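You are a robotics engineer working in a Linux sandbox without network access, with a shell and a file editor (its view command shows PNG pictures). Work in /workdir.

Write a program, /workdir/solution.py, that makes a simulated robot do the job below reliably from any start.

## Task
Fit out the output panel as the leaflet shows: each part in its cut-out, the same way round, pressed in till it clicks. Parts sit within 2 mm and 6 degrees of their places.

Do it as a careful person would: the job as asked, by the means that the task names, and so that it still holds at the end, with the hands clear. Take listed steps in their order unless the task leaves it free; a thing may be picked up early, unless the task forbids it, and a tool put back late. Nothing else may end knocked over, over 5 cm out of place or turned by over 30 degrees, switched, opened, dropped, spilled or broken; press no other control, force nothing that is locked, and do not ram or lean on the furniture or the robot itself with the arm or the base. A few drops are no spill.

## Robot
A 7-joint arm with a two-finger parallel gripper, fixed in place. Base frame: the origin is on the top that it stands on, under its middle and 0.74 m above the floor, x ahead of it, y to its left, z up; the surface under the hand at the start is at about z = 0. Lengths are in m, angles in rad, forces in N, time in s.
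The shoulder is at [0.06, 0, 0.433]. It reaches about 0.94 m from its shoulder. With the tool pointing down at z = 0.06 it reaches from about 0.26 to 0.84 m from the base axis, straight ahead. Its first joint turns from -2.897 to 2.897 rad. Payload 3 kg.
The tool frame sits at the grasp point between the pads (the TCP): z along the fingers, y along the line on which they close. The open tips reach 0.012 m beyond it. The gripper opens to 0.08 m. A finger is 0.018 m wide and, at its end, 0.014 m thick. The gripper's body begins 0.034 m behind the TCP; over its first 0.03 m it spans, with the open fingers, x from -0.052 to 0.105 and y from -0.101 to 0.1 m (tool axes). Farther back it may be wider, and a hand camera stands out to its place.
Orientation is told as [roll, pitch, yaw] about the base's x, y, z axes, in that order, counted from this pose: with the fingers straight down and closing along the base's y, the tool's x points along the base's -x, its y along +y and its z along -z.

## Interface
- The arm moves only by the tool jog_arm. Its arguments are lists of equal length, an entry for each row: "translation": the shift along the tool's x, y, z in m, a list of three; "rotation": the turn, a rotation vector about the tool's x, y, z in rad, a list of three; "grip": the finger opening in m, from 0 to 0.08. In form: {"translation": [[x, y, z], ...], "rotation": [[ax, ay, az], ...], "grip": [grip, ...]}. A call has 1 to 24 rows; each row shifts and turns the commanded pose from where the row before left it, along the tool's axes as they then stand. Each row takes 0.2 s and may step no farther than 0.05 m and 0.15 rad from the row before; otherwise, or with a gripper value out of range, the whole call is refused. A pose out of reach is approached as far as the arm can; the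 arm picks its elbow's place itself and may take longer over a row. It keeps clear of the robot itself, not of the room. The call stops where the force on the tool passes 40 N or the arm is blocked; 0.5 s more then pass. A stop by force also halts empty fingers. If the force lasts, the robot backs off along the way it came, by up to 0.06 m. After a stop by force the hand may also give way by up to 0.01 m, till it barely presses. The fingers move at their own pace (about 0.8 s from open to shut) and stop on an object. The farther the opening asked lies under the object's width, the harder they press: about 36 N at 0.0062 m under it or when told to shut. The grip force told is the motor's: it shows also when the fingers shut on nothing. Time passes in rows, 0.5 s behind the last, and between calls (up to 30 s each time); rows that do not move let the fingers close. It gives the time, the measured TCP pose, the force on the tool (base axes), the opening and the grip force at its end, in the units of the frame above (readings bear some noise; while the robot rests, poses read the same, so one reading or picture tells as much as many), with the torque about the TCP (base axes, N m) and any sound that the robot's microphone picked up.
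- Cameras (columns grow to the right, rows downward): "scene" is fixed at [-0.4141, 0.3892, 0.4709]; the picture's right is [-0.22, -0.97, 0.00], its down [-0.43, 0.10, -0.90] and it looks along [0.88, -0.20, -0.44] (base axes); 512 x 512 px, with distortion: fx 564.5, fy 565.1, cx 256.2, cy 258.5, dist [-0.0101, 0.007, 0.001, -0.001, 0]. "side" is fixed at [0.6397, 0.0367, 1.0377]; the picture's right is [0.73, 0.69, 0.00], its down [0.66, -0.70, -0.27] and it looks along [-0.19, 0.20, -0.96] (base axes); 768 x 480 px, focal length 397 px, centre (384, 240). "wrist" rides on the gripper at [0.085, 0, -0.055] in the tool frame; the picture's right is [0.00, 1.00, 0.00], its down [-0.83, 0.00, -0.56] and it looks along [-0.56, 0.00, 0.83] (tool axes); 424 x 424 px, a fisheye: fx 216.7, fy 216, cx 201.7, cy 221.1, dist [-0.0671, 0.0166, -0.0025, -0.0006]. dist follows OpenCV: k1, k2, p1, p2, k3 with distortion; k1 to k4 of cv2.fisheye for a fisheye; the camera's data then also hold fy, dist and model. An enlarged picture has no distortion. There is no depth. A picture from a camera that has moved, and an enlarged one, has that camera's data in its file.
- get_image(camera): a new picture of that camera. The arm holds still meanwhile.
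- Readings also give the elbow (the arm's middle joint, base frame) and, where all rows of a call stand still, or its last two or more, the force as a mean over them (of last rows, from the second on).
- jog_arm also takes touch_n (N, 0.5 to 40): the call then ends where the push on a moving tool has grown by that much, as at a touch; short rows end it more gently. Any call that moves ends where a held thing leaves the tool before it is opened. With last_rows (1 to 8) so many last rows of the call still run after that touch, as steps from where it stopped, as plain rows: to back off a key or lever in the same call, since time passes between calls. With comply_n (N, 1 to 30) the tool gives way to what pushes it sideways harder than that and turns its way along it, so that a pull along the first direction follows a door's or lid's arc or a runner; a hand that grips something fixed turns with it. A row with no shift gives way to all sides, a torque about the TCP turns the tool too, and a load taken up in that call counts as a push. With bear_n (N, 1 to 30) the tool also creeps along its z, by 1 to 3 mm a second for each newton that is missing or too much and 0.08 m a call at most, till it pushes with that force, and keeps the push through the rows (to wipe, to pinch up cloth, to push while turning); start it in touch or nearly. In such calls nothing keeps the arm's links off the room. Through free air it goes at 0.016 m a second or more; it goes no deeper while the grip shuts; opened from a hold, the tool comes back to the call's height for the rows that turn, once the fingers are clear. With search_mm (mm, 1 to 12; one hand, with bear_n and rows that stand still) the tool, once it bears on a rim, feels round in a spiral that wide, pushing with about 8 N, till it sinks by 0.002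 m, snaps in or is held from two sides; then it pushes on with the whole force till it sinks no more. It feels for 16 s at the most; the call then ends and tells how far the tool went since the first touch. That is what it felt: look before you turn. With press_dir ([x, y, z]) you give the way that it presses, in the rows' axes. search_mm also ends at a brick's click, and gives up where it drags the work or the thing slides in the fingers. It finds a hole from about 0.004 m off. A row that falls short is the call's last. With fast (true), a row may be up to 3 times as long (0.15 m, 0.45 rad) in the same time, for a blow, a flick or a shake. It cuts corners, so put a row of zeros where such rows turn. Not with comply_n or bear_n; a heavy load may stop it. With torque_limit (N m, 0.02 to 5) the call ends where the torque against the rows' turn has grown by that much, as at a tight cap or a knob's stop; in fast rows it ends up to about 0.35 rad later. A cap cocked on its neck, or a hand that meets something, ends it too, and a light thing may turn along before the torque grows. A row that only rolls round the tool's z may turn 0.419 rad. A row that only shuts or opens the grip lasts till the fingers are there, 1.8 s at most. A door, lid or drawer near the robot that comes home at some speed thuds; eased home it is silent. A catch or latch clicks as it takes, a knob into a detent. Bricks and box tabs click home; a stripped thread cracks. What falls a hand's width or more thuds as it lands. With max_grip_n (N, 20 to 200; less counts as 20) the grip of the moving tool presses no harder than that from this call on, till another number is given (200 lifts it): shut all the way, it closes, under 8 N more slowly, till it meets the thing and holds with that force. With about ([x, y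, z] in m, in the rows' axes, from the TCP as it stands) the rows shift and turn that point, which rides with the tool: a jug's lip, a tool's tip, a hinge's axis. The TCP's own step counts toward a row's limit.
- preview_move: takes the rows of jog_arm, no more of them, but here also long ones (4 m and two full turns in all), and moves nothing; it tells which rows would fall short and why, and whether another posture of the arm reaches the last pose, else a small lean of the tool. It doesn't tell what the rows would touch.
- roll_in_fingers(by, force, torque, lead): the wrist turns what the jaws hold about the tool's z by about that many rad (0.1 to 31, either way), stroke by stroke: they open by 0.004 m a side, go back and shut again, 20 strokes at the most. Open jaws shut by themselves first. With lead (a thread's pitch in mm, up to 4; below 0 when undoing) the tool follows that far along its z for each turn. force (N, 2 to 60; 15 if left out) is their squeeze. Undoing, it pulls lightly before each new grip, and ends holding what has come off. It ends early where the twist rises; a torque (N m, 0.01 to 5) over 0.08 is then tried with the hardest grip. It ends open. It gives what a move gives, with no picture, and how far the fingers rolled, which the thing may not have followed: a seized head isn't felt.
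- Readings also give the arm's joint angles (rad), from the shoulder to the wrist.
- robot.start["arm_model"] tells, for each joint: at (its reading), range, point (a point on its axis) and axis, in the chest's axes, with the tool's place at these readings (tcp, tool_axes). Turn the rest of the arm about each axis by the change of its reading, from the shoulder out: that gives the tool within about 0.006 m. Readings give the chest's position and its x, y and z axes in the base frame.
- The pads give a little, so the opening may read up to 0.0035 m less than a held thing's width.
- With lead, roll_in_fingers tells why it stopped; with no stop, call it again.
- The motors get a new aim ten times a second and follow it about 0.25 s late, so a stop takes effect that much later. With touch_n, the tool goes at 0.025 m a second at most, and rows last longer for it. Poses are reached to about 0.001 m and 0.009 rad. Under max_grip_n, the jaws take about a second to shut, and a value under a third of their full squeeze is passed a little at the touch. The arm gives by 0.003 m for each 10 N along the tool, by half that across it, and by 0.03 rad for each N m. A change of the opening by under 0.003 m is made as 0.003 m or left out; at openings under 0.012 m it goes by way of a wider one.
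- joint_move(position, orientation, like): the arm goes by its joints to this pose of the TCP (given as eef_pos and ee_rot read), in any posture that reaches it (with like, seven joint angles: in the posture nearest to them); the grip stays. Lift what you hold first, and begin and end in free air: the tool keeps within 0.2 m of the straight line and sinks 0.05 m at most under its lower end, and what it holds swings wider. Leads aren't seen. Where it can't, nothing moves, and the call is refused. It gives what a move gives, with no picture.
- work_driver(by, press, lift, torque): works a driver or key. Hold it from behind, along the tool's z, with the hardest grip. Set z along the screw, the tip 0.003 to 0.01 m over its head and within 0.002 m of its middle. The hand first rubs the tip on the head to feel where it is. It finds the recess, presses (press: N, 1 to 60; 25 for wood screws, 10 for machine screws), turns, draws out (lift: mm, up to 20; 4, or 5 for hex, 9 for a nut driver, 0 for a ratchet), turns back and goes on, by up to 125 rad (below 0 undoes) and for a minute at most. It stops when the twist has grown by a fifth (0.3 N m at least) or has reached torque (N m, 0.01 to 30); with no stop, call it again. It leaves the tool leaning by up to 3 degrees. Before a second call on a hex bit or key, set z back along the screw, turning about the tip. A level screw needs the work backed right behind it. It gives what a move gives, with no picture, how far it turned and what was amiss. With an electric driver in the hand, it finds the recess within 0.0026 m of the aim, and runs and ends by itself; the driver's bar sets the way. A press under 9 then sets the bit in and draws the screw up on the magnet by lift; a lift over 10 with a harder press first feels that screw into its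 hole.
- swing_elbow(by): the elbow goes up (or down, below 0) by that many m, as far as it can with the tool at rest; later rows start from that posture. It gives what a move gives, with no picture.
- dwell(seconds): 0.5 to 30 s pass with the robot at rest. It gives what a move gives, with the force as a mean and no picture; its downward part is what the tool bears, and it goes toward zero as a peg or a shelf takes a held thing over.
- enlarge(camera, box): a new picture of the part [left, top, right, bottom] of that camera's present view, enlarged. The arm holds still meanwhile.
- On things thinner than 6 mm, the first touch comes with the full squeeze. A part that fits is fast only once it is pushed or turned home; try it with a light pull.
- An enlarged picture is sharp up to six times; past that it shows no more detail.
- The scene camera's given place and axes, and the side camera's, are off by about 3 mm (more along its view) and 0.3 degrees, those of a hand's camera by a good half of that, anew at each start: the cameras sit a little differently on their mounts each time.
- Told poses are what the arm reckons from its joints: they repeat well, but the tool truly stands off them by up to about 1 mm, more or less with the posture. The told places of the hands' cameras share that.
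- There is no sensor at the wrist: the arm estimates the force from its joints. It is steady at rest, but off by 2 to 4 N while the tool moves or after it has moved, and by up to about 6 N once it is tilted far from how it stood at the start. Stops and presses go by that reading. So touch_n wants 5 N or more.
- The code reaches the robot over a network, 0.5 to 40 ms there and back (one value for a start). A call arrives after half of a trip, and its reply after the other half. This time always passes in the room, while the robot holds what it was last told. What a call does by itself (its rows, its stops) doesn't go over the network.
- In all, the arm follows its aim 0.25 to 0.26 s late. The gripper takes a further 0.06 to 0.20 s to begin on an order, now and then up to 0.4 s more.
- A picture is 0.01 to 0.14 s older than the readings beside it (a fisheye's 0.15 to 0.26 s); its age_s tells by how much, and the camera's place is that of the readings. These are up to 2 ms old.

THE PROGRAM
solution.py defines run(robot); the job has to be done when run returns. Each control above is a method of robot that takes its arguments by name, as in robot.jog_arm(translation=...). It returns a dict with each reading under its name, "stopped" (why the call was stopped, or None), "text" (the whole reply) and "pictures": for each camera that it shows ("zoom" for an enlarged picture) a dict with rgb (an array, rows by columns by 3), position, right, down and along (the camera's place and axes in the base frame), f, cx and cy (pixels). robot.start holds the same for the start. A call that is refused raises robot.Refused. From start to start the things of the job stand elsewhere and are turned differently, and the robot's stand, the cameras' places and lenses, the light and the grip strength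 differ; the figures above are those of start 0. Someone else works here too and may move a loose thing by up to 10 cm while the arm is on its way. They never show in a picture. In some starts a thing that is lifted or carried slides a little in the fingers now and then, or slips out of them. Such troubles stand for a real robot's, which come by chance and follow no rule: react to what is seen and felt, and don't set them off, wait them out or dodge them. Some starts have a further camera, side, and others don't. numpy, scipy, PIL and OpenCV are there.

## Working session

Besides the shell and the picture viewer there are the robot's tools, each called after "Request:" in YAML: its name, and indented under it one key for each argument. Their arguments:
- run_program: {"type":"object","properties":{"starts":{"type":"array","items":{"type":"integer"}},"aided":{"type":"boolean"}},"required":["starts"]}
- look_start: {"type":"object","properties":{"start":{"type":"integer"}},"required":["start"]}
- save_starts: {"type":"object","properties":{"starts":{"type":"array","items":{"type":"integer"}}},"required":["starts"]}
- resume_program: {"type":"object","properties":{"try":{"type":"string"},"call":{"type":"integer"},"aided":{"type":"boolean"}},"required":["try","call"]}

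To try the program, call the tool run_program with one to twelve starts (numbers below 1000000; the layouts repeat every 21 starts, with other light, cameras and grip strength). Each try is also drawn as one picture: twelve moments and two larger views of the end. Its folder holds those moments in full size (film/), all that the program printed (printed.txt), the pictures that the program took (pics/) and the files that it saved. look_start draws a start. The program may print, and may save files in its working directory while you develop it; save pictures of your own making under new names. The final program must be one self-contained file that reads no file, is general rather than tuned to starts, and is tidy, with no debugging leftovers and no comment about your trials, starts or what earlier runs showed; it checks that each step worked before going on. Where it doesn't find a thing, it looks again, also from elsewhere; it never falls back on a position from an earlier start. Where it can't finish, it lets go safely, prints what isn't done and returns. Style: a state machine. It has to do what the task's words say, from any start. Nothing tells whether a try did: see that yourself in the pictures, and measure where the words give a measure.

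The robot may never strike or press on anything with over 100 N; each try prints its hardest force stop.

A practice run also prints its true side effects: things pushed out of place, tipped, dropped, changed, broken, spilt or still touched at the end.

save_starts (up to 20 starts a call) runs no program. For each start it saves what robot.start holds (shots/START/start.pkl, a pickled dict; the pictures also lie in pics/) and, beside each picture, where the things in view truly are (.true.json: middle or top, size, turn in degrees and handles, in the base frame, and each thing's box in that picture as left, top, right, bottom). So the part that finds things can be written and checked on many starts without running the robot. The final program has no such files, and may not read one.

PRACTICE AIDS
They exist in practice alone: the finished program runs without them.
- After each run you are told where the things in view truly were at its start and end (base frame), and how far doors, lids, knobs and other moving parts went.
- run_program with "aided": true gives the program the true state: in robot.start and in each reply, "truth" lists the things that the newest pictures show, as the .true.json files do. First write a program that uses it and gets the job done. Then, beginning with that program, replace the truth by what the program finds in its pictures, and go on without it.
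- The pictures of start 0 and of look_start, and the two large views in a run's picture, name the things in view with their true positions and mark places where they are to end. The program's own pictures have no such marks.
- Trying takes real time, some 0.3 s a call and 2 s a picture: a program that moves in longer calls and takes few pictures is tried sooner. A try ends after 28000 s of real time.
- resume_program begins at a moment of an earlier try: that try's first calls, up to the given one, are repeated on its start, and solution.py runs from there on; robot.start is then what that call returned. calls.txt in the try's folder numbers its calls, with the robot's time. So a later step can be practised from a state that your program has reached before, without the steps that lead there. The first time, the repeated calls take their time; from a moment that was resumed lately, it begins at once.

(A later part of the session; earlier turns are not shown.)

```bash
cd /workdir; cat src/70_planning.py
```

```text
# ---------------------------------------------------------------------------------------------
# Planning how to take a part and where to put it
# ---------------------------------------------------------------------------------------------

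FINGER_ROOM, HAND_ROOM, ARM_ROOM = 1.5 * MM, 4 * MM, 8 * MM
LANE = 60 * MM
STEP_COST = 10.0        # what one more pick counts for, against the comfort of a grasp


@dataclass
class Grasps:
    """Tool poses in a part's frame; the pads meet `widths` and must open past `spans`."""
    poses: np.ndarray
    widths: np.ndarray
    spans: np.ndarray
    costs: np.ndarray

    def __getitem__(self, which):
        return Grasps(self.poses[which], self.widths[which], self.spans[which], self.costs[which])


def collect_grasps(kind, spots, angles, depths):
    """Grasps round spots given as (frame with y across the jaws, width, span, cost, highest pad corner)."""
    angle, depth = grid(angles, depths).T
    around = make_pose(about_y(angle) @ TOOL_DOWN) @ shift(np.outer(depth - FINGERTIP, Z))
    pad = np.array([[x, 0, z] for x in (-9, 9) for z in (-7, 12)]) * MM
    found = []
    for frame, width, span, cost, ceiling in spots:
        poses = frame @ around
        keep = ((carry(poses, pad)[..., 2].max(1) < ceiling)
                & (carry(invert(poses), kind.shape.corners)[..., 2].min(1) > -30 * MM))
        same = np.ones(keep.sum())
        found.append((poses[keep], width * same, span * same, cost + np.maximum(9 - depth[keep] / MM, 0) ** 2 / 14))
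    return Grasps(*(np.concatenate(column) for column in zip(*found)))


def sides(kind):
    """For each way across a part: the turn about its axis, the body's and the flange's measures."""
    for degrees in range(0, 360, 15 if kind.round else 90):
        order = -1 if degrees % 180 else 1
        body, flange = (np.resize(size, 2)[::order] * MM for size in (kind.body, kind.flange))
        yield make_pose(about_z(degrees * DEG)), body, flange


@cache
def any_grasps(kind):
    """Grasps across the flange, across the body and from face to foot."""
    band, spots = (kind.neck + kind.face) / 2 * MM, []
    for spin, body, flange in sides(kind):
        for along in [0] if kind.round else np.linspace(-1, 1, 5) * (flange[0] / 2 - 5 * MM):
            cost = 0.6 * kind.round + 25 * abs(along)
            spots.append((spin @ shift([along, 0, band]), flange[1], flange[1], cost, np.inf))
        for along in [0] if kind.round else np.linspace(-1, 1, 3) * (body[0] / 2 - 6 * MM):
            for height, cost in ((7, 0.3), (11, 0.0), (15, 0.0)):
                spots.append((spin @ shift([along, 0, height * MM]), body[1], flange[1], cost + 25 * abs(along),
                              (kind.neck - 1.5) * MM))
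    offsets = [np.linspace(-1, 1, 3) * (3 if kind.round else side / 2 - 6) * MM for side in np.resize(kind.body, 2)]
    for flip, x, y in product((1, -1), *offsets):
        frame = make_pose(turn(flip * np.pi / 2 * X), [x, y, kind.height / 2 * MM])
        cost = (400 if kind.round else 25) * np.hypot(x, y) + 6 * np.isfinite(kind.ledge)
        spots.append((frame, kind.height * MM, kind.height * MM, cost, np.inf))
    return collect_grasps(kind, spots, np.arange(0, 360, 5) * DEG, np.array([3, 5, 8, 11]) * MM)


@cache
def top_grasps(kind):
    """Grasps across the middle of the flange from above, for fitting."""
    band = (kind.neck + kind.face) / 2 * MM
    spots = [(spin @ shift(band * Z), flange[1], flange[1], 0.0, np.inf) for spin, _, flange in sides(kind)]
    return collect_grasps(kind, spots, np.array([0, -8, 8, -16, 16]) * DEG, np.array([9, 6]) * MM)


def hand_room(tools, spans, gap, obstacles):
    """By how much the opening fingers and the hand keep more than their least room from obstacles."""
    room = clearance(finger_boxes(spans, gap).at(tools), obstacles, 8 * MM) - FINGER_ROOM
    rest = room > 0
    room[rest] = np.minimum(room[rest], (clearance(HAND_BOXES.at(tools[rest]), obstacles) - HAND_ROOM) / 2)
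    return room


@dataclass
class Station:
    """A tool pose at the work, the straight lane to it, and the posture at the lane's mouth."""
    tool: np.ndarray
    mouth: np.ndarray
    joints: np.ndarray
    opening: float
    cost: float


def stations(tools, spans, obstacles, gaps, lanes=3, limit=None, costs=0.0):
    """Where the hand has room and the arm reaches: the index of each such tool pose and its station."""
    spans, costs = np.broadcast_to(spans, len(tools)), costs + np.zeros(len(tools))
    best, openings, mouths = np.full(len(tools), np.inf), spans.copy(), tools.copy()
    across, ahead = tools[:, :3, 1], tools[:, :3, 2]
    rising = unit(Z - across * across[:, 2:])
    level = np.cross(across, rising)
    ways = [rising, -ahead, unit(0.15 * rising - level * np.sign(np.sum(level * ahead, 1))[:, None])]
    index = np.flatnonzero(np.isfinite(costs))
    for gap in sorted(gaps):
        room = hand_room(tools[index], spans[index], gap, obstacles)
        index, room = index[room > 0], room[room > 0]
        cost = 1.5 * np.maximum(1 - room / (3 * MM), 0) + max(6 - gap / MM, 0) ** 2 / 10
        better = cost <= best[index]
        best[index[better]], openings[index[better]] = cost[better], spans[index[better]] + 2 * gap
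    index = np.flatnonzero(np.isfinite(best))
    joints, effort = best_postures(tools[index])
    best[index] += costs[index] + 0.5 * effort
    keep = np.isfinite(effort) & (clearance(arm_boxes(joints), obstacles) > ARM_ROOM)
    order = np.argsort(best[index[keep]])[:limit]
    index, joints = index[keep][order], joints[keep][order]
    found = []
    for number, way in enumerate(ways[:lanes]):
        clear = np.ones(len(index), bool)
        for distance in (8 * MM, 20 * MM, 38 * MM, LANE):
            mouths[index] = shift(distance * way[index]) @ tools[index]
            clear &= hand_room(mouths[index], openings[index], 0, obstacles) > 0
        entry = best_postures(mouths[index], joints)[0]
        clear &= (length(entry - joints) < 0.9) & (room_to_move(entry, HAND_BOXES, obstacles) > ARM_ROOM)
        found += [(i, Station(tools[i], mouths[i].copy(), q, openings[i], best[i] + 0.3 * number))
                  for i, q in zip(index[clear], entry[clear])]
        index, joints = index[~clear], joints[~clear]
    return sorted(found, key=lambda item: item[1].cost)


@dataclass
class Placing:
    """Where a held part is to be let go: in a slot or, if there is none, at a better place."""
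    station: Station
    goal: np.ndarray
    slot: Slot = None


@dataclass
class Move:
    """How a part is taken and where it goes; `grasp` holds just one."""
    grasp: Grasps
    pick: Station
    placing: Placing

    @property
    def cost(self):
        return self.pick.cost + self.placing.station.cost


def plan_seating(part, grasp, slot, bench):
    """The best way to set a part that is held by this grasp into its cut-out, or None."""
    kind = part.kind
    yaws = np.arange(24) * 15 * DEG if kind.round else np.arange(kind.turns if kind.cue is None else 1) * np.pi
    seats = bench.pallet @ slot.seat @ make_pose(about_z(yaws))
    short_of_seat = np.arange(7, kind.neck - 7, 1.5) * MM
    goals = raised(seats[:, None], short_of_seat).reshape(-1, 4, 4)
    tools = goals @ grasp.poses[0]
    costs = (np.tile(80 * short_of_seat, len(seats)) + 0.2 * angle_between(goals[:, :3, 0], part.pose[:3, 0])
             + bench.staleness(tools))
    options = stations(tools, grasp.spans, bench.obstacles(without=[part]), [3.5 * MM], 1, costs=costs)
    return next((Placing(station, goals[i], slot) for i, station in options), None)


def plan_fitting(part, slot, bench):
    """The best way to take an upright part from above and set it into its cut-out, or None."""
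    grasps = top_grasps(part.kind)
    tools = part.pose @ grasps.poses
    picks = stations(tools, grasps.spans, bench.obstacles(without=[part]), (6 * MM, 3.5 * MM, 2 * MM), 1,
                     costs=grasps.costs + 6 * angle_between(tools[:, :3, 2], -Z) + bench.staleness(tools))
    moves = [Move(grasps[[i]], pick, plan_seating(part, grasps[[i]], slot, bench)) for i, pick in picks[:8]]
    return min((move for move in moves if move.placing), key=lambda move: move.cost, default=None)


def room_overhead(points, height, part, bench):
    """How much room there is over these points, from a height in mm up to that of the hand's body."""
    return clearance(Boxes.of(((-1, 1), (-1, 1), (height, 161))).at(shift(points)), bench.obstacles([part]), 0.11)


def room_beside(points, part, bench):
    """The gap between a part at these points and the nearest other one."""
    return np.min([length(points - other.centre) - other.kind.shape.radius for other in bench.parts([part])]
                  + [np.ones(len(points))], 0) - part.kind.shape.radius


def resting_spots(part, bench):
    """Level places for a part, how cramped or out of the way each is, and which lie in the open."""
    points = grid(np.arange(-240, 341, 30), [-265, -235, -200, -165, -140, -104, -75, -20, 25, 75]) * MM
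    disc = sphere_points(300)[:, :2]
    foot = np.hypot(*np.resize(part.kind.body, 2)) / (2.8 if part.kind.round else 2)
    heights = ground_height(points[:, None] + disc * (foot + 4) * MM)
    points = np.c_[points, heights[:, 0]][(np.ptp(heights, axis=1) == 0) & (heights[:, 0] < 30 * MM)]
    spots = carry(bench.pallet, points)
    overhead, beside = room_overhead(spots, 160, part, bench), room_beside(spots, part, bench)
    walled = ground_height(points[:, None, :2] + disc * 40 * MM).max(1) > points[:, 2] + 10 * MM
    in_the_open = (ground_height(points[:, None, :2] + disc * 105 * MM).max(1) == 0) & (beside > 50 * MM)
    costs = (20 * (0.11 - overhead) + 30 * np.maximum(0.06 - beside, 0) + 0.7 * walled + length(points[:, :2])
             + 12 * np.maximum(np.abs(length((spots - SHOULDER)[:, :2]) - 0.5) - 0.07, 0))
    order = np.argsort(costs)
    order = order[beside[order] > 20 * MM]
    raised_up = points[order, 2] > 0
    best = np.r_[order[in_the_open[order]][:5], order[raised_up][:9], order[~in_the_open[order] & ~raised_up][:4]]
    return spots[best], costs[best], in_the_open[best]


def ways_up(part, grasps):
    """Ways to put a held part down: the grasp's index, the direction that is up in the part's frame,
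    and a cost for the picks that it then still needs."""
    index = np.arange(len(grasps.poses))
    across = grasps.poses[:, :3, 1]
    lateral = index[np.abs(across[:, 2]) < 0.6]
    lean_costs = ((4, 1.2), (8, 4 if part.kind.round else 2), (90, STEP_COST))
    leans = [(0, 0)] + [(sign * lean, cost) for sign in (1, -1) for lean, cost in lean_costs]
    if not part.kind.round:
        leans += [(15, 5), (-15, 5)]
    picks_left = 1.2 + (part.tilt > 60 * DEG) + (part.tilt > 110 * DEG)
    ways = [(lateral, turn(across[lateral] * lean * DEG) @ Z, cost) for lean, cost in leans
            if cost < STEP_COST or part.tilt > 110 * DEG]
    ways.append((index, np.tile(part.pose[2, :3], (len(index), 1)), STEP_COST * picks_left))
    return (np.concatenate([way[0] for way in ways]), np.vstack([way[1] for way in ways]),
            np.concatenate([np.full(len(way[0]), way[2]) for way in ways]))


def standing(kind, ups):
    """Poses of a part with its lowest corner at height 0 and its middle over the origin."""
    axis = unit(np.cross(ups, Z) + 1e-9 * X)
    poses = make_pose(turn(axis * angle_between(ups, Z)[:, None])) @ shift(-kind.shape.middle)
    return raised(poses, -carry(poses, kind.shape.corners)[..., 2].min(1))


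def plan_placing(part, grasps, costs, bench):
    """Which of the grasps to use, and where to put the part down with it (None if there is no way)."""
    obstacles = bench.obstacles(without=[part])
    spots, spot_costs, in_the_open = resting_spots(part, bench)
    yaws = np.arange(0, 360, 22.5) * DEG
    grounds = make_pose(about_z(yaws), spots[:, None]).reshape(-1, 4, 4)
    index, ups, total = ways_up(part, grasps)
    poses = standing(part.kind, ups)
    floor = Boxes.of(((-900, 900), (-900, 900), (-200, 0)))
    fingers = finger_boxes(grasps.spans[index], 4 * MM).at(poses @ grasps.poses[index])
    drop = np.maximum(FINGER_ROOM + 0.5 * MM - clearance(fingers, floor), 0)
    poses = raised(poses, drop)
    tools = poses @ grasps.poses[index]
    low = clearance(HAND_BOXES.at(tools), floor)
    total = (total + costs[index] + 200 * np.maximum(2 * HAND_ROOM - low, 0) + 1000 * drop
             + angle_between(tools[:, :3, 2], -Z) ** 2)
    possible = (low > -16 * MM) & (drop < np.where(ups[:, 2] > 0.9, 0.5 * MM, 8 * MM))
    found, failed = [], []
    for k in np.flatnonzero(possible)[np.argsort(total[possible])]:
        if len(found) == 3 or len(failed) == 40 or any(total[k] > placing.station.cost for _, placing in found):
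            break
        if any(length(tools[k, 2] - other) < 0.003 for other in failed):
            continue
        place_costs = total[k] + np.repeat(spot_costs + 5 * ~in_the_open * (ups[k, 2] < 0.9), len(yaws))
        place_costs += 1.5 * np.maximum((grounds @ poses[k])[:, :3, 2] @ unit((spots[0] - SHOULDER) * (1 - Z)), 0)
        place_costs += bench.staleness(grounds @ tools[k])
        options = stations(grounds @ tools[k], grasps.spans[index[k]], obstacles, [4 * MM], 1, 20, place_costs)
        found += [(index[k], Placing(station, grounds[j] @ poses[k])) for j, station in options[:1]]
        failed += [] if options else [tools[k, 2]]
    return min(found, key=lambda item: item[1].station.cost, default=(0, None))


def plan_transfer(part, bench, slack=0.0):
    """The best way to stand a part up or, failing that, to get it nearer to that; or None.

    Where the hand cannot come square to the part it comes twisted, and the jaws turn the part.
    With `slack` the fingers may come that much nearer to things than usual.
    """
    grasps, obstacles = any_grasps(part.kind), bench.obstacles(without=[part]).grown(-slack)
    tools = part.pose @ grasps.poses
    downward = (tools[:, 2, 2] < -0.3) & (np.abs(tools[:, 2, 1]) < 0.8)
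    grasps, tools, moves = grasps[downward], tools[downward], []
    spots = carry(tools, 5 * MM * Z)
    levelling = unit(np.cross(Z, tools[:, :3, 1])) * np.clip(tools[:, 2, 1:2], -7 * DEG, 7 * DEG)
    for degrees, levelled in [(0, 0)] + [(degrees, 1) for degrees in (0, 15, -15, 30, -30, 45, -45)]:
        penalty = 0.35 * abs(degrees) + levelled
        if any(move.cost < penalty + 5 for move in moves):
            break
        twisted = nudge(tools, np.c_[0 * levelling, levelled * levelling], spots)
        twisted = nudge(twisted, np.r_[0, 0, 0, 0, 0, degrees * DEG], spots)
        spans = 2 * np.abs(carry(invert(twisted) @ part.pose, part.kind.shape.corners)[..., 1]).max(1)
        fits = np.flatnonzero(spans < FULL_OPENING - 12 * MM)
        costs = grasps.costs[fits] + penalty + bench.staleness(twisted[fits])
        picks = stations(twisted[fits], spans[fits], obstacles, (6 * MM, 3.5 * MM, 2 * MM), costs=costs)
        if not picks:
            continue
        chosen = grasps[fits[[i for i, _ in picks]]]
        i, placing = plan_placing(part, chosen, np.array([pick.cost for _, pick in picks]), bench)
        if placing:
            placing.station.cost -= picks[i][1].cost
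            moves.append(Move(chosen[[i]], picks[i][1], placing))
    return min(moves, key=lambda move: move.cost, default=None)


def plan_move(part, slot, bench):
    """The next move for a part: into the slot if it is ready for that, else a step towards it."""
    ready = part.kind is slot.kind and part.tilt < 5 * DEG and part.facing_known
    return (ready and plan_fitting(part, slot, bench) or plan_transfer(part, bench)
            or plan_transfer(part, bench, 1.2 * MM) or plan_transfer(part, bench, 2.2 * MM))


def hardship(centres, part, bench):
    """How far off, overhung or hemmed in a part would lie with its middle at these points."""
    on_pallet = carry(invert(bench.pallet), centres)
    around = ground_height(on_pallet[:, None, :2] + sphere_points(300)[:, :2] * (part.kind.shape.radius + 25 * MM))
    walled = np.mean(around > ground_height(on_pallet)[:, None], 1)
    return (30 * np.maximum(length(centres - SHOULDER) - 0.85, 0) - 20 * room_overhead(centres, 60, part, bench)
            + 4 * walled + 30 * np.maximum(0.04 - room_beside(centres, part, bench), 0))


def useful_pulls(part, bench):
    """Shifts along the ground that are free for a part and leave it better off, and by how much."""
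    obstacles, lifted = bench.obstacles(without=[part]), raised(part.pose, 6 * MM)
    least_room = min(clearance(part.kind.boxes.at(lifted[None]), obstacles)[0], 2 * MM) - 0.2 * MM
    angle, distance = grid(np.arange(0, 360, 15) * DEG, [0.015, 0.03, 0.05]).T
    pulls = distance[:, None] * (about_z(angle) @ X)
    for share in (0.2, 0.4, 0.7, 1):
        pulls = pulls[clearance(part.kind.boxes.at(shift(share * pulls) @ lifted), obstacles) > least_room]
    gains = hardship(part.centre[None], part, bench) - hardship(part.centre + pulls, part, bench)
    return pulls[gains > 0], gains[gains > 0]


def bearing_spots(part):
    """Level places on top of a part, over its body so that it does not tip; none if a control stands there."""
    kind, back, spots = part.kind, invert(part.pose), []
    if np.isfinite(kind.ledge) and part.tilt < 60 * DEG:
        return spots
    across = [np.linspace(-1, 1, 3) * (1 if kind.round else side / 2 - 3) for side in np.resize(kind.body, 2)]
    above = carry(part.pose, grid(*across, np.linspace(5, kind.neck - 2, 3)) * MM) + 0.1 * Z
    depth, _, normal = kind.shape.cast(carry(back, above), np.tile(-back[:3, 2], (len(above), 1)))
    for spot in (above - np.outer(np.minimum(depth, 1), Z))[normal @ back[:3, 2] > 0.96]:
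        if all(length(spot - other) > 5 * MM for other in spots):
            spots.append(spot)
    return spots


def plan_drag(part, bench, rng):
    """Where the fingertips can bear on a part, and the pull that draws it to a better place; or None.

    The tips stand a little apart, so that a round part does not roll out from under them.
    """
    obstacles, (pulls, gains) = bench.obstacles(without=[part]), useful_pulls(part, bench)
    azimuth, tilt, aside = grid(np.arange(0, 360, 5) * DEG, np.arange(-44, 45, 4) * DEG, [0, -14 * MM, 14 * MM]).T
    edge = np.c_[-6.5 * MM * np.sign(tilt), aside, np.full(len(tilt), FINGERTIP)]
    stances = make_pose(about_z(azimuth) @ about_y(tilt) @ TOOL_DOWN) @ shift(-edge)
    stance_costs, options = 3 * np.abs(tilt) + 4 * (aside != 0) + 0.3 * rng.random(len(tilt)), []
    for spot in bearing_spots(part) if len(pulls) else ():
        costs = stance_costs + 40 * length((spot - part.centre)[:2])
        for _, station in stations(shift(spot) @ stances, 7 * MM, obstacles, [0.0], 2, 60, costs)[:30]:
            clear = np.ones(len(pulls), bool)
            for moved in (shift(pulls / 2) @ station.tool, shift(pulls) @ station.tool, shift(pulls) @ station.mouth):
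                joints, effort = best_postures(moved, station.joints)
                clear &= ((hand_room(moved, np.full(len(moved), station.opening), 0, obstacles) > 0)
                          & np.isfinite(effort) & (clearance(arm_boxes(joints), obstacles) > ARM_ROOM))
            options += [(station.cost - 3 * gain, station, pull) for gain, pull in zip(gains[clear], pulls[clear])]
    return min(options, key=lambda option: option[0])[1:] if options else None
```

```bash
cd /workdir; cat dev/lib.py | head -60; cat dev/live.py; cat dev/stub.py; cat dev/resume_drag.py; ls runs/038_start159/pics | grep png | tr '\n' ' '; cut -c1-170 runs/038_start159/calls.txt | sed -n 250,400p | awk '{printf "%s %s %s; ", $1,$2,$4}'
```

```text
import sys,glob,pickle,time,json,os
sys.path.insert(0,'/workdir/dev')
from show import mont
for _f in sorted(glob.glob('/workdir/src/*.py')): exec(compile(open(_f).read(),_f,'exec'))
np.set_printoptions(suppress=True,precision=3,linewidth=170)
def draw(v,items,im=None,gamma=0.7):
    if im is None: im=(255*(v.rgb/255.)**gamma).astype(np.uint8)
    for sh,pose,col in items:
        idx=sh.visible_samples(carry(invert(pose),v.eye)); u=v.project(carry(pose,sh.samples[idx])); u=np.round(u[v.contains(u,1)]).astype(int)
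        im[u[:,1],u[:,0]]=col
        if sh.radius>0.1: im[u[:,1]+1,u[:,0]]=col; im[u[:,1],u[:,0]+1]=col
    return im
def truth(s):
    d={}
    for f in glob.glob(f'/workdir/shots/{s}/pics/*.true.json'):
        for t in json.load(open(f))['things']: d[(t['name'],tuple(t['centre']))]=t
    return list(d.values())
def tpose(t,z=0): return make_pose(about_z(t['yaw']*DEG),[*t['centre'][:2],z])
def cook(x):
    if isinstance(x,tuple) and len(x)==2 and isinstance(x[0],str) and x[0]=='view':
        v=View.__new__(View); v.__dict__.update(x[1]); return v
    if isinstance(x,dict): return {k:cook(v) for k,v in x.items()}
    if isinstance(x,list): return [cook(v) for v in x]
    return x
def data(s): return cook(pickle.load(open(sorted(glob.glob(f'/workdir/runs/*_start{s}/data.pkl'))[-1],'rb')))
def wire(im,v,B,col):
    for P,h in zip(B.poses,B.halves):
        c=np.array([[i,j,k] for i in(-1,1) for j in (-1,1) for k in (-1,1)])*h
        for a in range(8):
            for b in (1,2,4):
                if not a&b:
                    p=carry(P,np.linspace(c[a],c[a|b],12)); p=p[(p-v.eye)@v.pose[:3,2]>0.01]
                    if len(p)>1: cv2.polylines(im,[np.clip(v.project(p)*16,-1e6,1e6).astype(np.int32)],False,col,1,cv2.LINE_AA,4)
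    return im
SETS=[1,2,3,4]+list(range(6,22)); BYNAME={k.name:k for k in KINDS}
def bench_of(D):
    b=Bench(D['pallet']); b.leaflet=D['leaflet']; b.white=panel_colour(D['cal'],b); return b
def evim(e):
    s=e.scores.max(0).reshape(RASTER+2,-1)[1:-1,1:-1]; m=e.scores.argmax(0).reshape(RASTER+2,-1)[1:-1,1:-1]
    col=np.array([[255,0,255],[255,255,255],[255,0,0],[0,90,255],[0,255,0],[255,255,0],[255,140,0]])
    im=np.where(s[...,None]>0,col[m]*s[...,None]+70*(1-s[...,None]),70*(1+s[...,None]))
    return cv2.resize(im.astype(np.uint8),tuple(e.view.size),interpolation=cv2.INTER_NEAREST)
def recs(run):
    f=open(sorted(glob.glob(f'/workdir/runs/*start{run}/rec.pkl'))[-1] if isinstance(run,int) else f'/workdir/runs/{run}/rec.pkl','rb')
    while True:
        try: r=cook(pickle.load(f))
        except Exception: return
        if 'part' in r: r['part']=Part(BYNAME[r['part'][1]],r['part'][2],True)
        B=r['bench']; b=Bench(B['pallet']); b.leaflet=B['leaflet']; b.white=B['white']; b.loose=[Part(BYNAME[k],p,True) for _,k,p in B['loose']]
        b.fitted={SLOTS[i]:Part(SLOTS[i].kind,p) for i,p in B['fitted']}; r['bench']=b
        if 'part' in r: r['part']=min(b.loose,key=lambda p:length(p.centre-r['part'].centre))
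        yield r
def pics(s,a=0,b=9999,opening=0.0):
    d=sorted(glob.glob(f'/workdir/runs/*start{s}'))[-1]; out=[]
    for f in sorted(glob.glob(d+'/pics/*_zoom.json'),key=lambda f:int(os.path.basename(f).split('_')[0])):
        n=int(os.path.basename(f).split('_')[0])
        if a<=n<=b:
            p=json.load(open(f)); p['rgb']=cv2.imread(f[:-4]+'png')[...,::-1].copy(); v=View(p,np.eye(4),opening); v.n=n; out.append(v)
    return out
def first_bench(s):
"""Runs the job from src with logging."""
import lib, pickle, traceback, copy
from lib import *
from rec import Rec
def raw(x):
    if isinstance(x,View): d=dict(x.__dict__); d['_tones']={}; d.pop('hand',None); return ('view',d)
    if isinstance(x,Part): return ('part',x.kind.name,x.pose.copy())
    if isinstance(x,Bench): return dict(pallet=x.pallet,leaflet=x.leaflet,white=x.white,loose=[raw(p) for p in x.loose],fitted=[(SLOTS.index(s),p.pose) for s,p in x.fitted.items()])
    if isinstance(x,dict): return {k:raw(v) for k,v in x.items()}
    if isinstance(x,(list,tuple)): return [raw(v) for v in x]
    return x
def go(robot,keep=('find_in_hand','still_there','sits_right','panel'),stop_after=None,prep=None):
    R=Rec(robot); job=lib.Job(R); out=open('rec.pkl','wb'); cur=['']; trail=[]
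    def dump(tag,**kw):
        if tag in keep: pickle.dump(dict(tag=tag,n=R.n,state=cur[0],bench=raw(job.bench),**raw(kw)),out); out.flush()
    def pp(p):
        c=carry(invert(job.bench.pallet),p.centre)/MM; return f'{p.kind.name.split()[-1]}({c[0]:.1f},{c[1]:.1f},{c[2]:.1f} t{p.tilt/DEG:.0f}{"" if p.facing_known else "?"})'
    def delta(a,b,frame): # b relative to a in frame axes: mm, deg
        return np.r_[(b[:3,3]-a[:3,3])@frame/MM, turn_vector(b[:3,:3]@a[:3,:3].T)@frame/DEG].round(2)
    fe=lib.fit_edges
    def fit_edges(views,shape,pose,reaches,screens=(),free=(1,)*6,axes=np.eye(3)):
        p,s=fe(views,shape,pose,reaches,screens,free,axes)
        if cur[0] not in('search','inspect'):
            M=shift(shape.middle) if shape.radius<0.1 else shift([job.slot.x*MM,job.slot.y*MM,.048]) if job.slot and job.bench and shape is PANEL_EDGES else np.eye(4)
            R.log(f'     fit {"panel" if shape.radius>.1 else "part"} n={len(views)} free={"".join(str(int(f)) for f in free)} d={delta(pose@M,p@M,views[-1].tool[:3,:3])} sup={s:.2f}')
            if shape is PANEL_EDGES: dump('panel',views=views,pose=pose,got=p)
        return p,s
    lib.fit_edges=fit_edges
    it=lib.interpret
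    def interpret(views,bench,middle,reach,rng):
        dump('interpret',views=views,middle=middle,reach=reach); t=time.time()
        f,left=it(views,bench,middle,reach,rng); R.log('     found',len(views),'views',[pp(p) for p in f],'left',[(carry(invert(bench.pallet),x)/MM).round() for x in left],f'{time.time()-t:.1f}s'); return f,left
    lib.interpret=interpret
    fh=lib.find_in_hand
    def find_in_hand(view,part,likely,bench):
        c=cur[0]; cur[0]='search'; p,s=fh(view,part,likely,bench); cur[0]=c; dump('find_in_hand',view=view,kind=part.kind.name,expected=part.pose,got=p,likely=likely)
        d=delta(part.pose@shift(part.kind.shape.middle),p@shift(part.kind.shape.middle),view.tool[:3,:3]); R.log(f'     fit phand {d} sup={s:.2f}')
        if max(abs(d[:3]))>2 or max(abs(d[3:]))>6: trail.append(f'slid({d[0]:.0f},{d[2]:.0f},{length(d[3:]):.0f}|{s:.1f})')
        return p,s
    lib.find_in_hand=find_in_hand
    st=job.still_there
    def still_there(views):
        before=job.part.pose; dump('still_there',views=views,part=job.part)
        area,shown=skin_of(job.part.kind,400).agreement(before,[Evidence(views[-1],job.bench,[job.part])])
        r=st(views); R.log(f'     still_there {r} {area:.0f}/{shown:.0f}'); return r
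    job.still_there=still_there
    sr=job.sits_right
    def sits_right(slot,views):
        r=sr(slot,views); dump('sits_right',views=views,slot=SLOTS.index(slot)); R.log('     sits_right',slot.kind.name,r); return r
    job.sits_right=sits_right
    ln=job.arm.line
    def line(goal,*a,**k):
        r=ln(goal,*a,**k); R.log(f'        line ok={r} err={delta(goal,job.arm.pose,np.eye(3))}'); return r
    job.arm.line=line
    pd=lib.plan_drag
    def plan_drag(part,bench,rng):
        r=pd(part,bench,rng); trail.append('DRAG')
        if r: R.log('     drag tilt',round(angle_between(r[0].tool[:3,2],-Z)/DEG),'part in tool',(carry(invert(r[0].tool),part.centre)/MM).round(1),'axis',(part.pose[:3,2]@r[0].tool[:3,:3]).round(2),'pull',(r[1]/MM).round(),'axis',part.pose[:3,2].round(2))
        return r
    lib.plan_drag=plan_drag
    def wrap(name):
        f=getattr(job,name)
        def g():
            cur[0]=name; R.log(f'== {name} real={time.time()-R.t0:.0f} #{R.n}',pp(job.part) if job.part else '')
            if name=='plan': dump('plan',part=job.part)
            if name=='reach':
                m=job.move; G=m.grasp.poses[0]; T=m.pick.tool; Q=m.placing.station.tool
                txt=('F' if m.placing.slot else 'T')+f'{job.part.tilt/DEG:.0f}'
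                trail.append(job.part.kind.name.split()[-1][:3]+txt)
                R.log(f'     move {txt} w={m.grasp.widths[0]/MM:.0f} open={m.pick.opening/MM:.0f} at={(G[:3,3]/MM).round()} tw={pose_gap(job.part.pose@G,T)[1]/DEG:.0f} tilt {angle_between(T[:3,2],-Z)/DEG:.0f}->{angle_between(Q[:3,2],-Z)/DEG:.0f} lean {angle_between(m.placing.goal[:3,2],Z)/DEG:.0f} to {(carry(invert(job.bench.pallet),m.placing.goal[:3,3])/MM).round()} cost {m.pick.cost:.1f}+{m.placing.station.cost:.1f} lane={unit((m.pick.mouth-T)[:3,3]).round(1)}')
            if name in('withdraw','back_off','let_go'): trail.append(name.upper())
            if stop_after and name=='choose' and len(job.bench.fitted)>=stop_after: return None
            try: return f()
            except Exception: R.log(traceback.format_exc()); trail.append('EXC'); raise
        g.__name__=name; setattr(job,name,g)
    for name in STATES: wrap(name)
    lo=job.lose
    def lose(p): trail.append('LOSE@'+cur[0]); R.log('     LOSE'); return lo(p)
    job.lose=lose
    if prep: prep(job)
    try: job.run()
    except Exception: R.log(traceback.format_exc()); print(traceback.format_exc()[-600:])
    R.log('TRAIL',' '.join(trail),f'real={time.time()-R.t0:.0f} calls={R.n} fitted={len(job.bench.fitted) if job.bench else 0}')
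    print(' '.join(trail),f'real={time.time()-R.t0:.0f}')
import re
_src=open('/workdir/src/80_job.py').read()
STATES=[n for n in re.findall(r'(?<!@property)\n    def (\w+)\(self\):',_src) if n not in('run','report','count_pick','glance','measure_hold','put_down_here')]
import sys; sys.path.insert(0,'/workdir/dev')
import live
def run(robot): live.go(robot,keep=('find_in_hand','still_there','sits_right','panel','plan','interpret'))
import sys; sys.path.insert(0,'/workdir/dev')
import live, lib, pickle, k4
from lib import *
def run(robot):
    s=127 if abs(robot.start['eef_pos'][0])>0.5 else 138
    H=pickle.load(open('/workdir/dev/hard.pkl','rb'))[s]; b,p,sl=k4.hard(s)
    robot.start.setdefault('pictures',{}); robot.start['pictures']['wrist']=robot.get_image(camera='wrist')['pictures']['wrist']
    def prep(job):
        job.bench=b; job.part=p; job.arm.mount=H['mount']; job.arm.grip=job.arm.opening; job.regions=[]
        job.rise=lambda: job.inspect
    live.go(robot,stop_after=H['nf']+1,prep=prep)
000_scene.png 000_side.png 000_wrist.png 003_wrist.png 007_zoom.png 008_zoom.png 012_zoom.png 013_zoom.png 016_zoom.png 017_zoom.png 021_zoom.png 022_zoom.png 026_zoom.png 027_zoom.png 031_zoom.png 032_zoom.png 036_zoom.png 037_zoom.png 038_zoom.png 039_zoom.png 042_zoom.png 043_zoom.png 044_zoom.png 045_zoom.png 049_zoom.png 050_zoom.png 051_zoom.png 052_zoom.png 056_zoom.png 057_zoom.png 058_zoom.png 059_zoom.png 063_zoom.png 064_zoom.png 065_zoom.png 066_zoom.png 070_zoom.png 071_zoom.png 072_zoom.png 073_zoom.png 078_zoom.png 082_zoom.png 086_zoom.png 091_zoom.png 096_zoom.png 101_zoom.png 104_zoom.png 105_zoom.png 109_zoom.png 110_zoom.png 141_zoom.png 145_zoom.png 148_zoom.png 152_zoom.png 156_zoom.png 161_zoom.png 164_zoom.png 168_zoom.png 171_zoom.png 175_zoom.png 178_zoom.png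 181_zoom.png 185_zoom.png 186_zoom.png 187_zoom.png 188_zoom.png 191_zoom.png 192_zoom.png 193_zoom.png 194_zoom.png 197_zoom.png 198_zoom.png 199_zoom.png 200_zoom.png 204_zoom.png 208_zoom.png 211_zoom.png 215_zoom.png 218_zoom.png 221_zoom.png 226_zoom.png 236_zoom.png 239_zoom.png 245_zoom.png 252_zoom.png 256_zoom.png 264_zoom.png 267_zoom.png 270_zoom.png 276_zoom.png 280_zoom.png 288_zoom.png 291_zoom.png 294_zoom.png 299_zoom.png 304_zoom.png 311_zoom.png 315_zoom.png 318_zoom.png 323_zoom.png 328_zoom.png 335_zoom.png 338_zoom.png 341_zoom.png 347_zoom.png 351_zoom.png 359_zoom.png 362_zoom.png 365_zoom.png 370_zoom.png 374_zoom.png 382_zoom.png 385_zoom.png 388_zoom.png 394_zoom.png 398_zoom.png 405_zoom.png 408_zoom.png 411_zoom.png 417_zoom.png 421_zoom.png 428_zoom.png 432_zoom.png 435_zoom.png 250 314.7 joint_move; 251 319.7 joint_move; 252 320.8 dwell; 253 320.8 enlarge; 254 322.2 joint_move; 255 323.2 dwell; 256 323.2 enlarge; 257 324.4 joint_move; 258 325.4 dwell; 259 325.5 enlarge; 260 328.9 jog_arm; 261 333.9 joint_move; 262 335.3 joint_move; 263 336.3 dwell; 264 336.4 enlarge; 265 337.2 jog_arm; 266 339.8 jog_arm; 267 340.8 dwell; 268 340.8 enlarge; 269 343.0 jog_arm; 270 343.9 jog_arm; 271 345.2 jog_arm; 272 346.7 joint_move; 273 351.7 joint_move; 274 352.7 dwell; 275 352.8 enlarge; 276 354.1 joint_move; 277 355.2 dwell; 278 355.2 enlarge; 279 356.4 joint_move; 280 357.4 dwell; 281 357.5 enlarge; 282 362.3 jog_arm; 283 367.3 joint_move; 284 368.7 joint_move; 285 369.7 dwell; 286 369.8 enlarge; 287 370.6 jog_arm; 288 373.1 jog_arm; 289 374.2 dwell; 290 374.2 enlarge; 291 376.2 jog_arm; 292 377.2 jog_arm; 293 378.5 jog_arm; 294 379.9 joint_move; 295 384.9 joint_move; 296 386.0 dwell; 297 386.0 enlarge; 298 387.4 joint_move; 299 388.4 dwell; 300 388.5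 enlarge; 301 389.6 joint_move; 302 390.7 dwell; 303 390.7 enlarge; 304 394.0 jog_arm; 305 399.1 joint_move; 306 400.4 joint_move; 307 401.5 dwell; 308 401.5 enlarge; 309 402.3 jog_arm; 310 404.9 jog_arm; 311 405.9 dwell; 312 406.0 enlarge; 313 407.8 jog_arm; 314 408.7 jog_arm; 315 410.0 jog_arm; 316 411.5 joint_move; 317 416.5 joint_move; 318 417.5 dwell; 319 417.6 enlarge; 320 418.9 joint_move; 321 420.0 dwell; 322 420.0 enlarge; 323 421.2 joint_move; 324 422.2 dwell; 325 422.2 enlarge; 326 425.6 jog_arm; 327 430.6 joint_move; 328 432.0 joint_move; 329 433.0 dwell; 330 433.1 enlarge; 331 433.9 jog_arm; 332 436.4 jog_arm; 333 437.5 dwell; 334 437.5 enlarge; 335 439.4 jog_arm; 336 440.4 jog_arm; 337 441.8 jog_arm; 338 443.2 joint_move; 339 448.2 joint_move; 340 449.2 dwell; 341 449.3 enlarge; 342 450.6 joint_move; 343 451.7 dwell; 344 451.7 enlarge; 345 452.9 joint_move; 346 453.9 dwell; 347 454.0 enlarge; 348 458.9 jog_arm; 349 463.9 joint_move; 350 465.3 joint_move; 351 466.3 dwell; 352 466.4 enlarge; 353 467.2 jog_arm; 354 469.7 jog_arm; 355 470.8 dwell; 356 470.8 enlarge; 357 472.8 jog_arm; 358 473.8 jog_arm; 359 475.1 jog_arm; 360 476.5 joint_move; 361 481.6 joint_move; 362 482.6 dwell; 363 482.6 enlarge; 364 484.0 joint_move; 365 485.0 dwell; 366 485.1 enlarge; 367 486.3 joint_move; 368 487.3 dwell; 369 487.3 enlarge; 370 490.7 jog_arm; 371 495.8 joint_move; 372 497.1 joint_move; 373 498.2 dwell; 374 498.2 enlarge; 375 499.0 jog_arm; 376 501.4 jog_arm; 377 502.4 dwell; 378 502.4 enlarge; 379 504.4 jog_arm; 380 505.4 jog_arm; 381 506.7 jog_arm; 382 508.1 joint_move; 383 513.2 joint_move; 384 514.2 dwell; 385 514.2 enlarge; 386 515.6 joint_move; 387 516.6 dwell; 388 516.7 enlarge; 389 517.9 joint_move; 390 518.9 dwell; 391 518.9 enlarge; 392 522.7 jog_arm; 
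```

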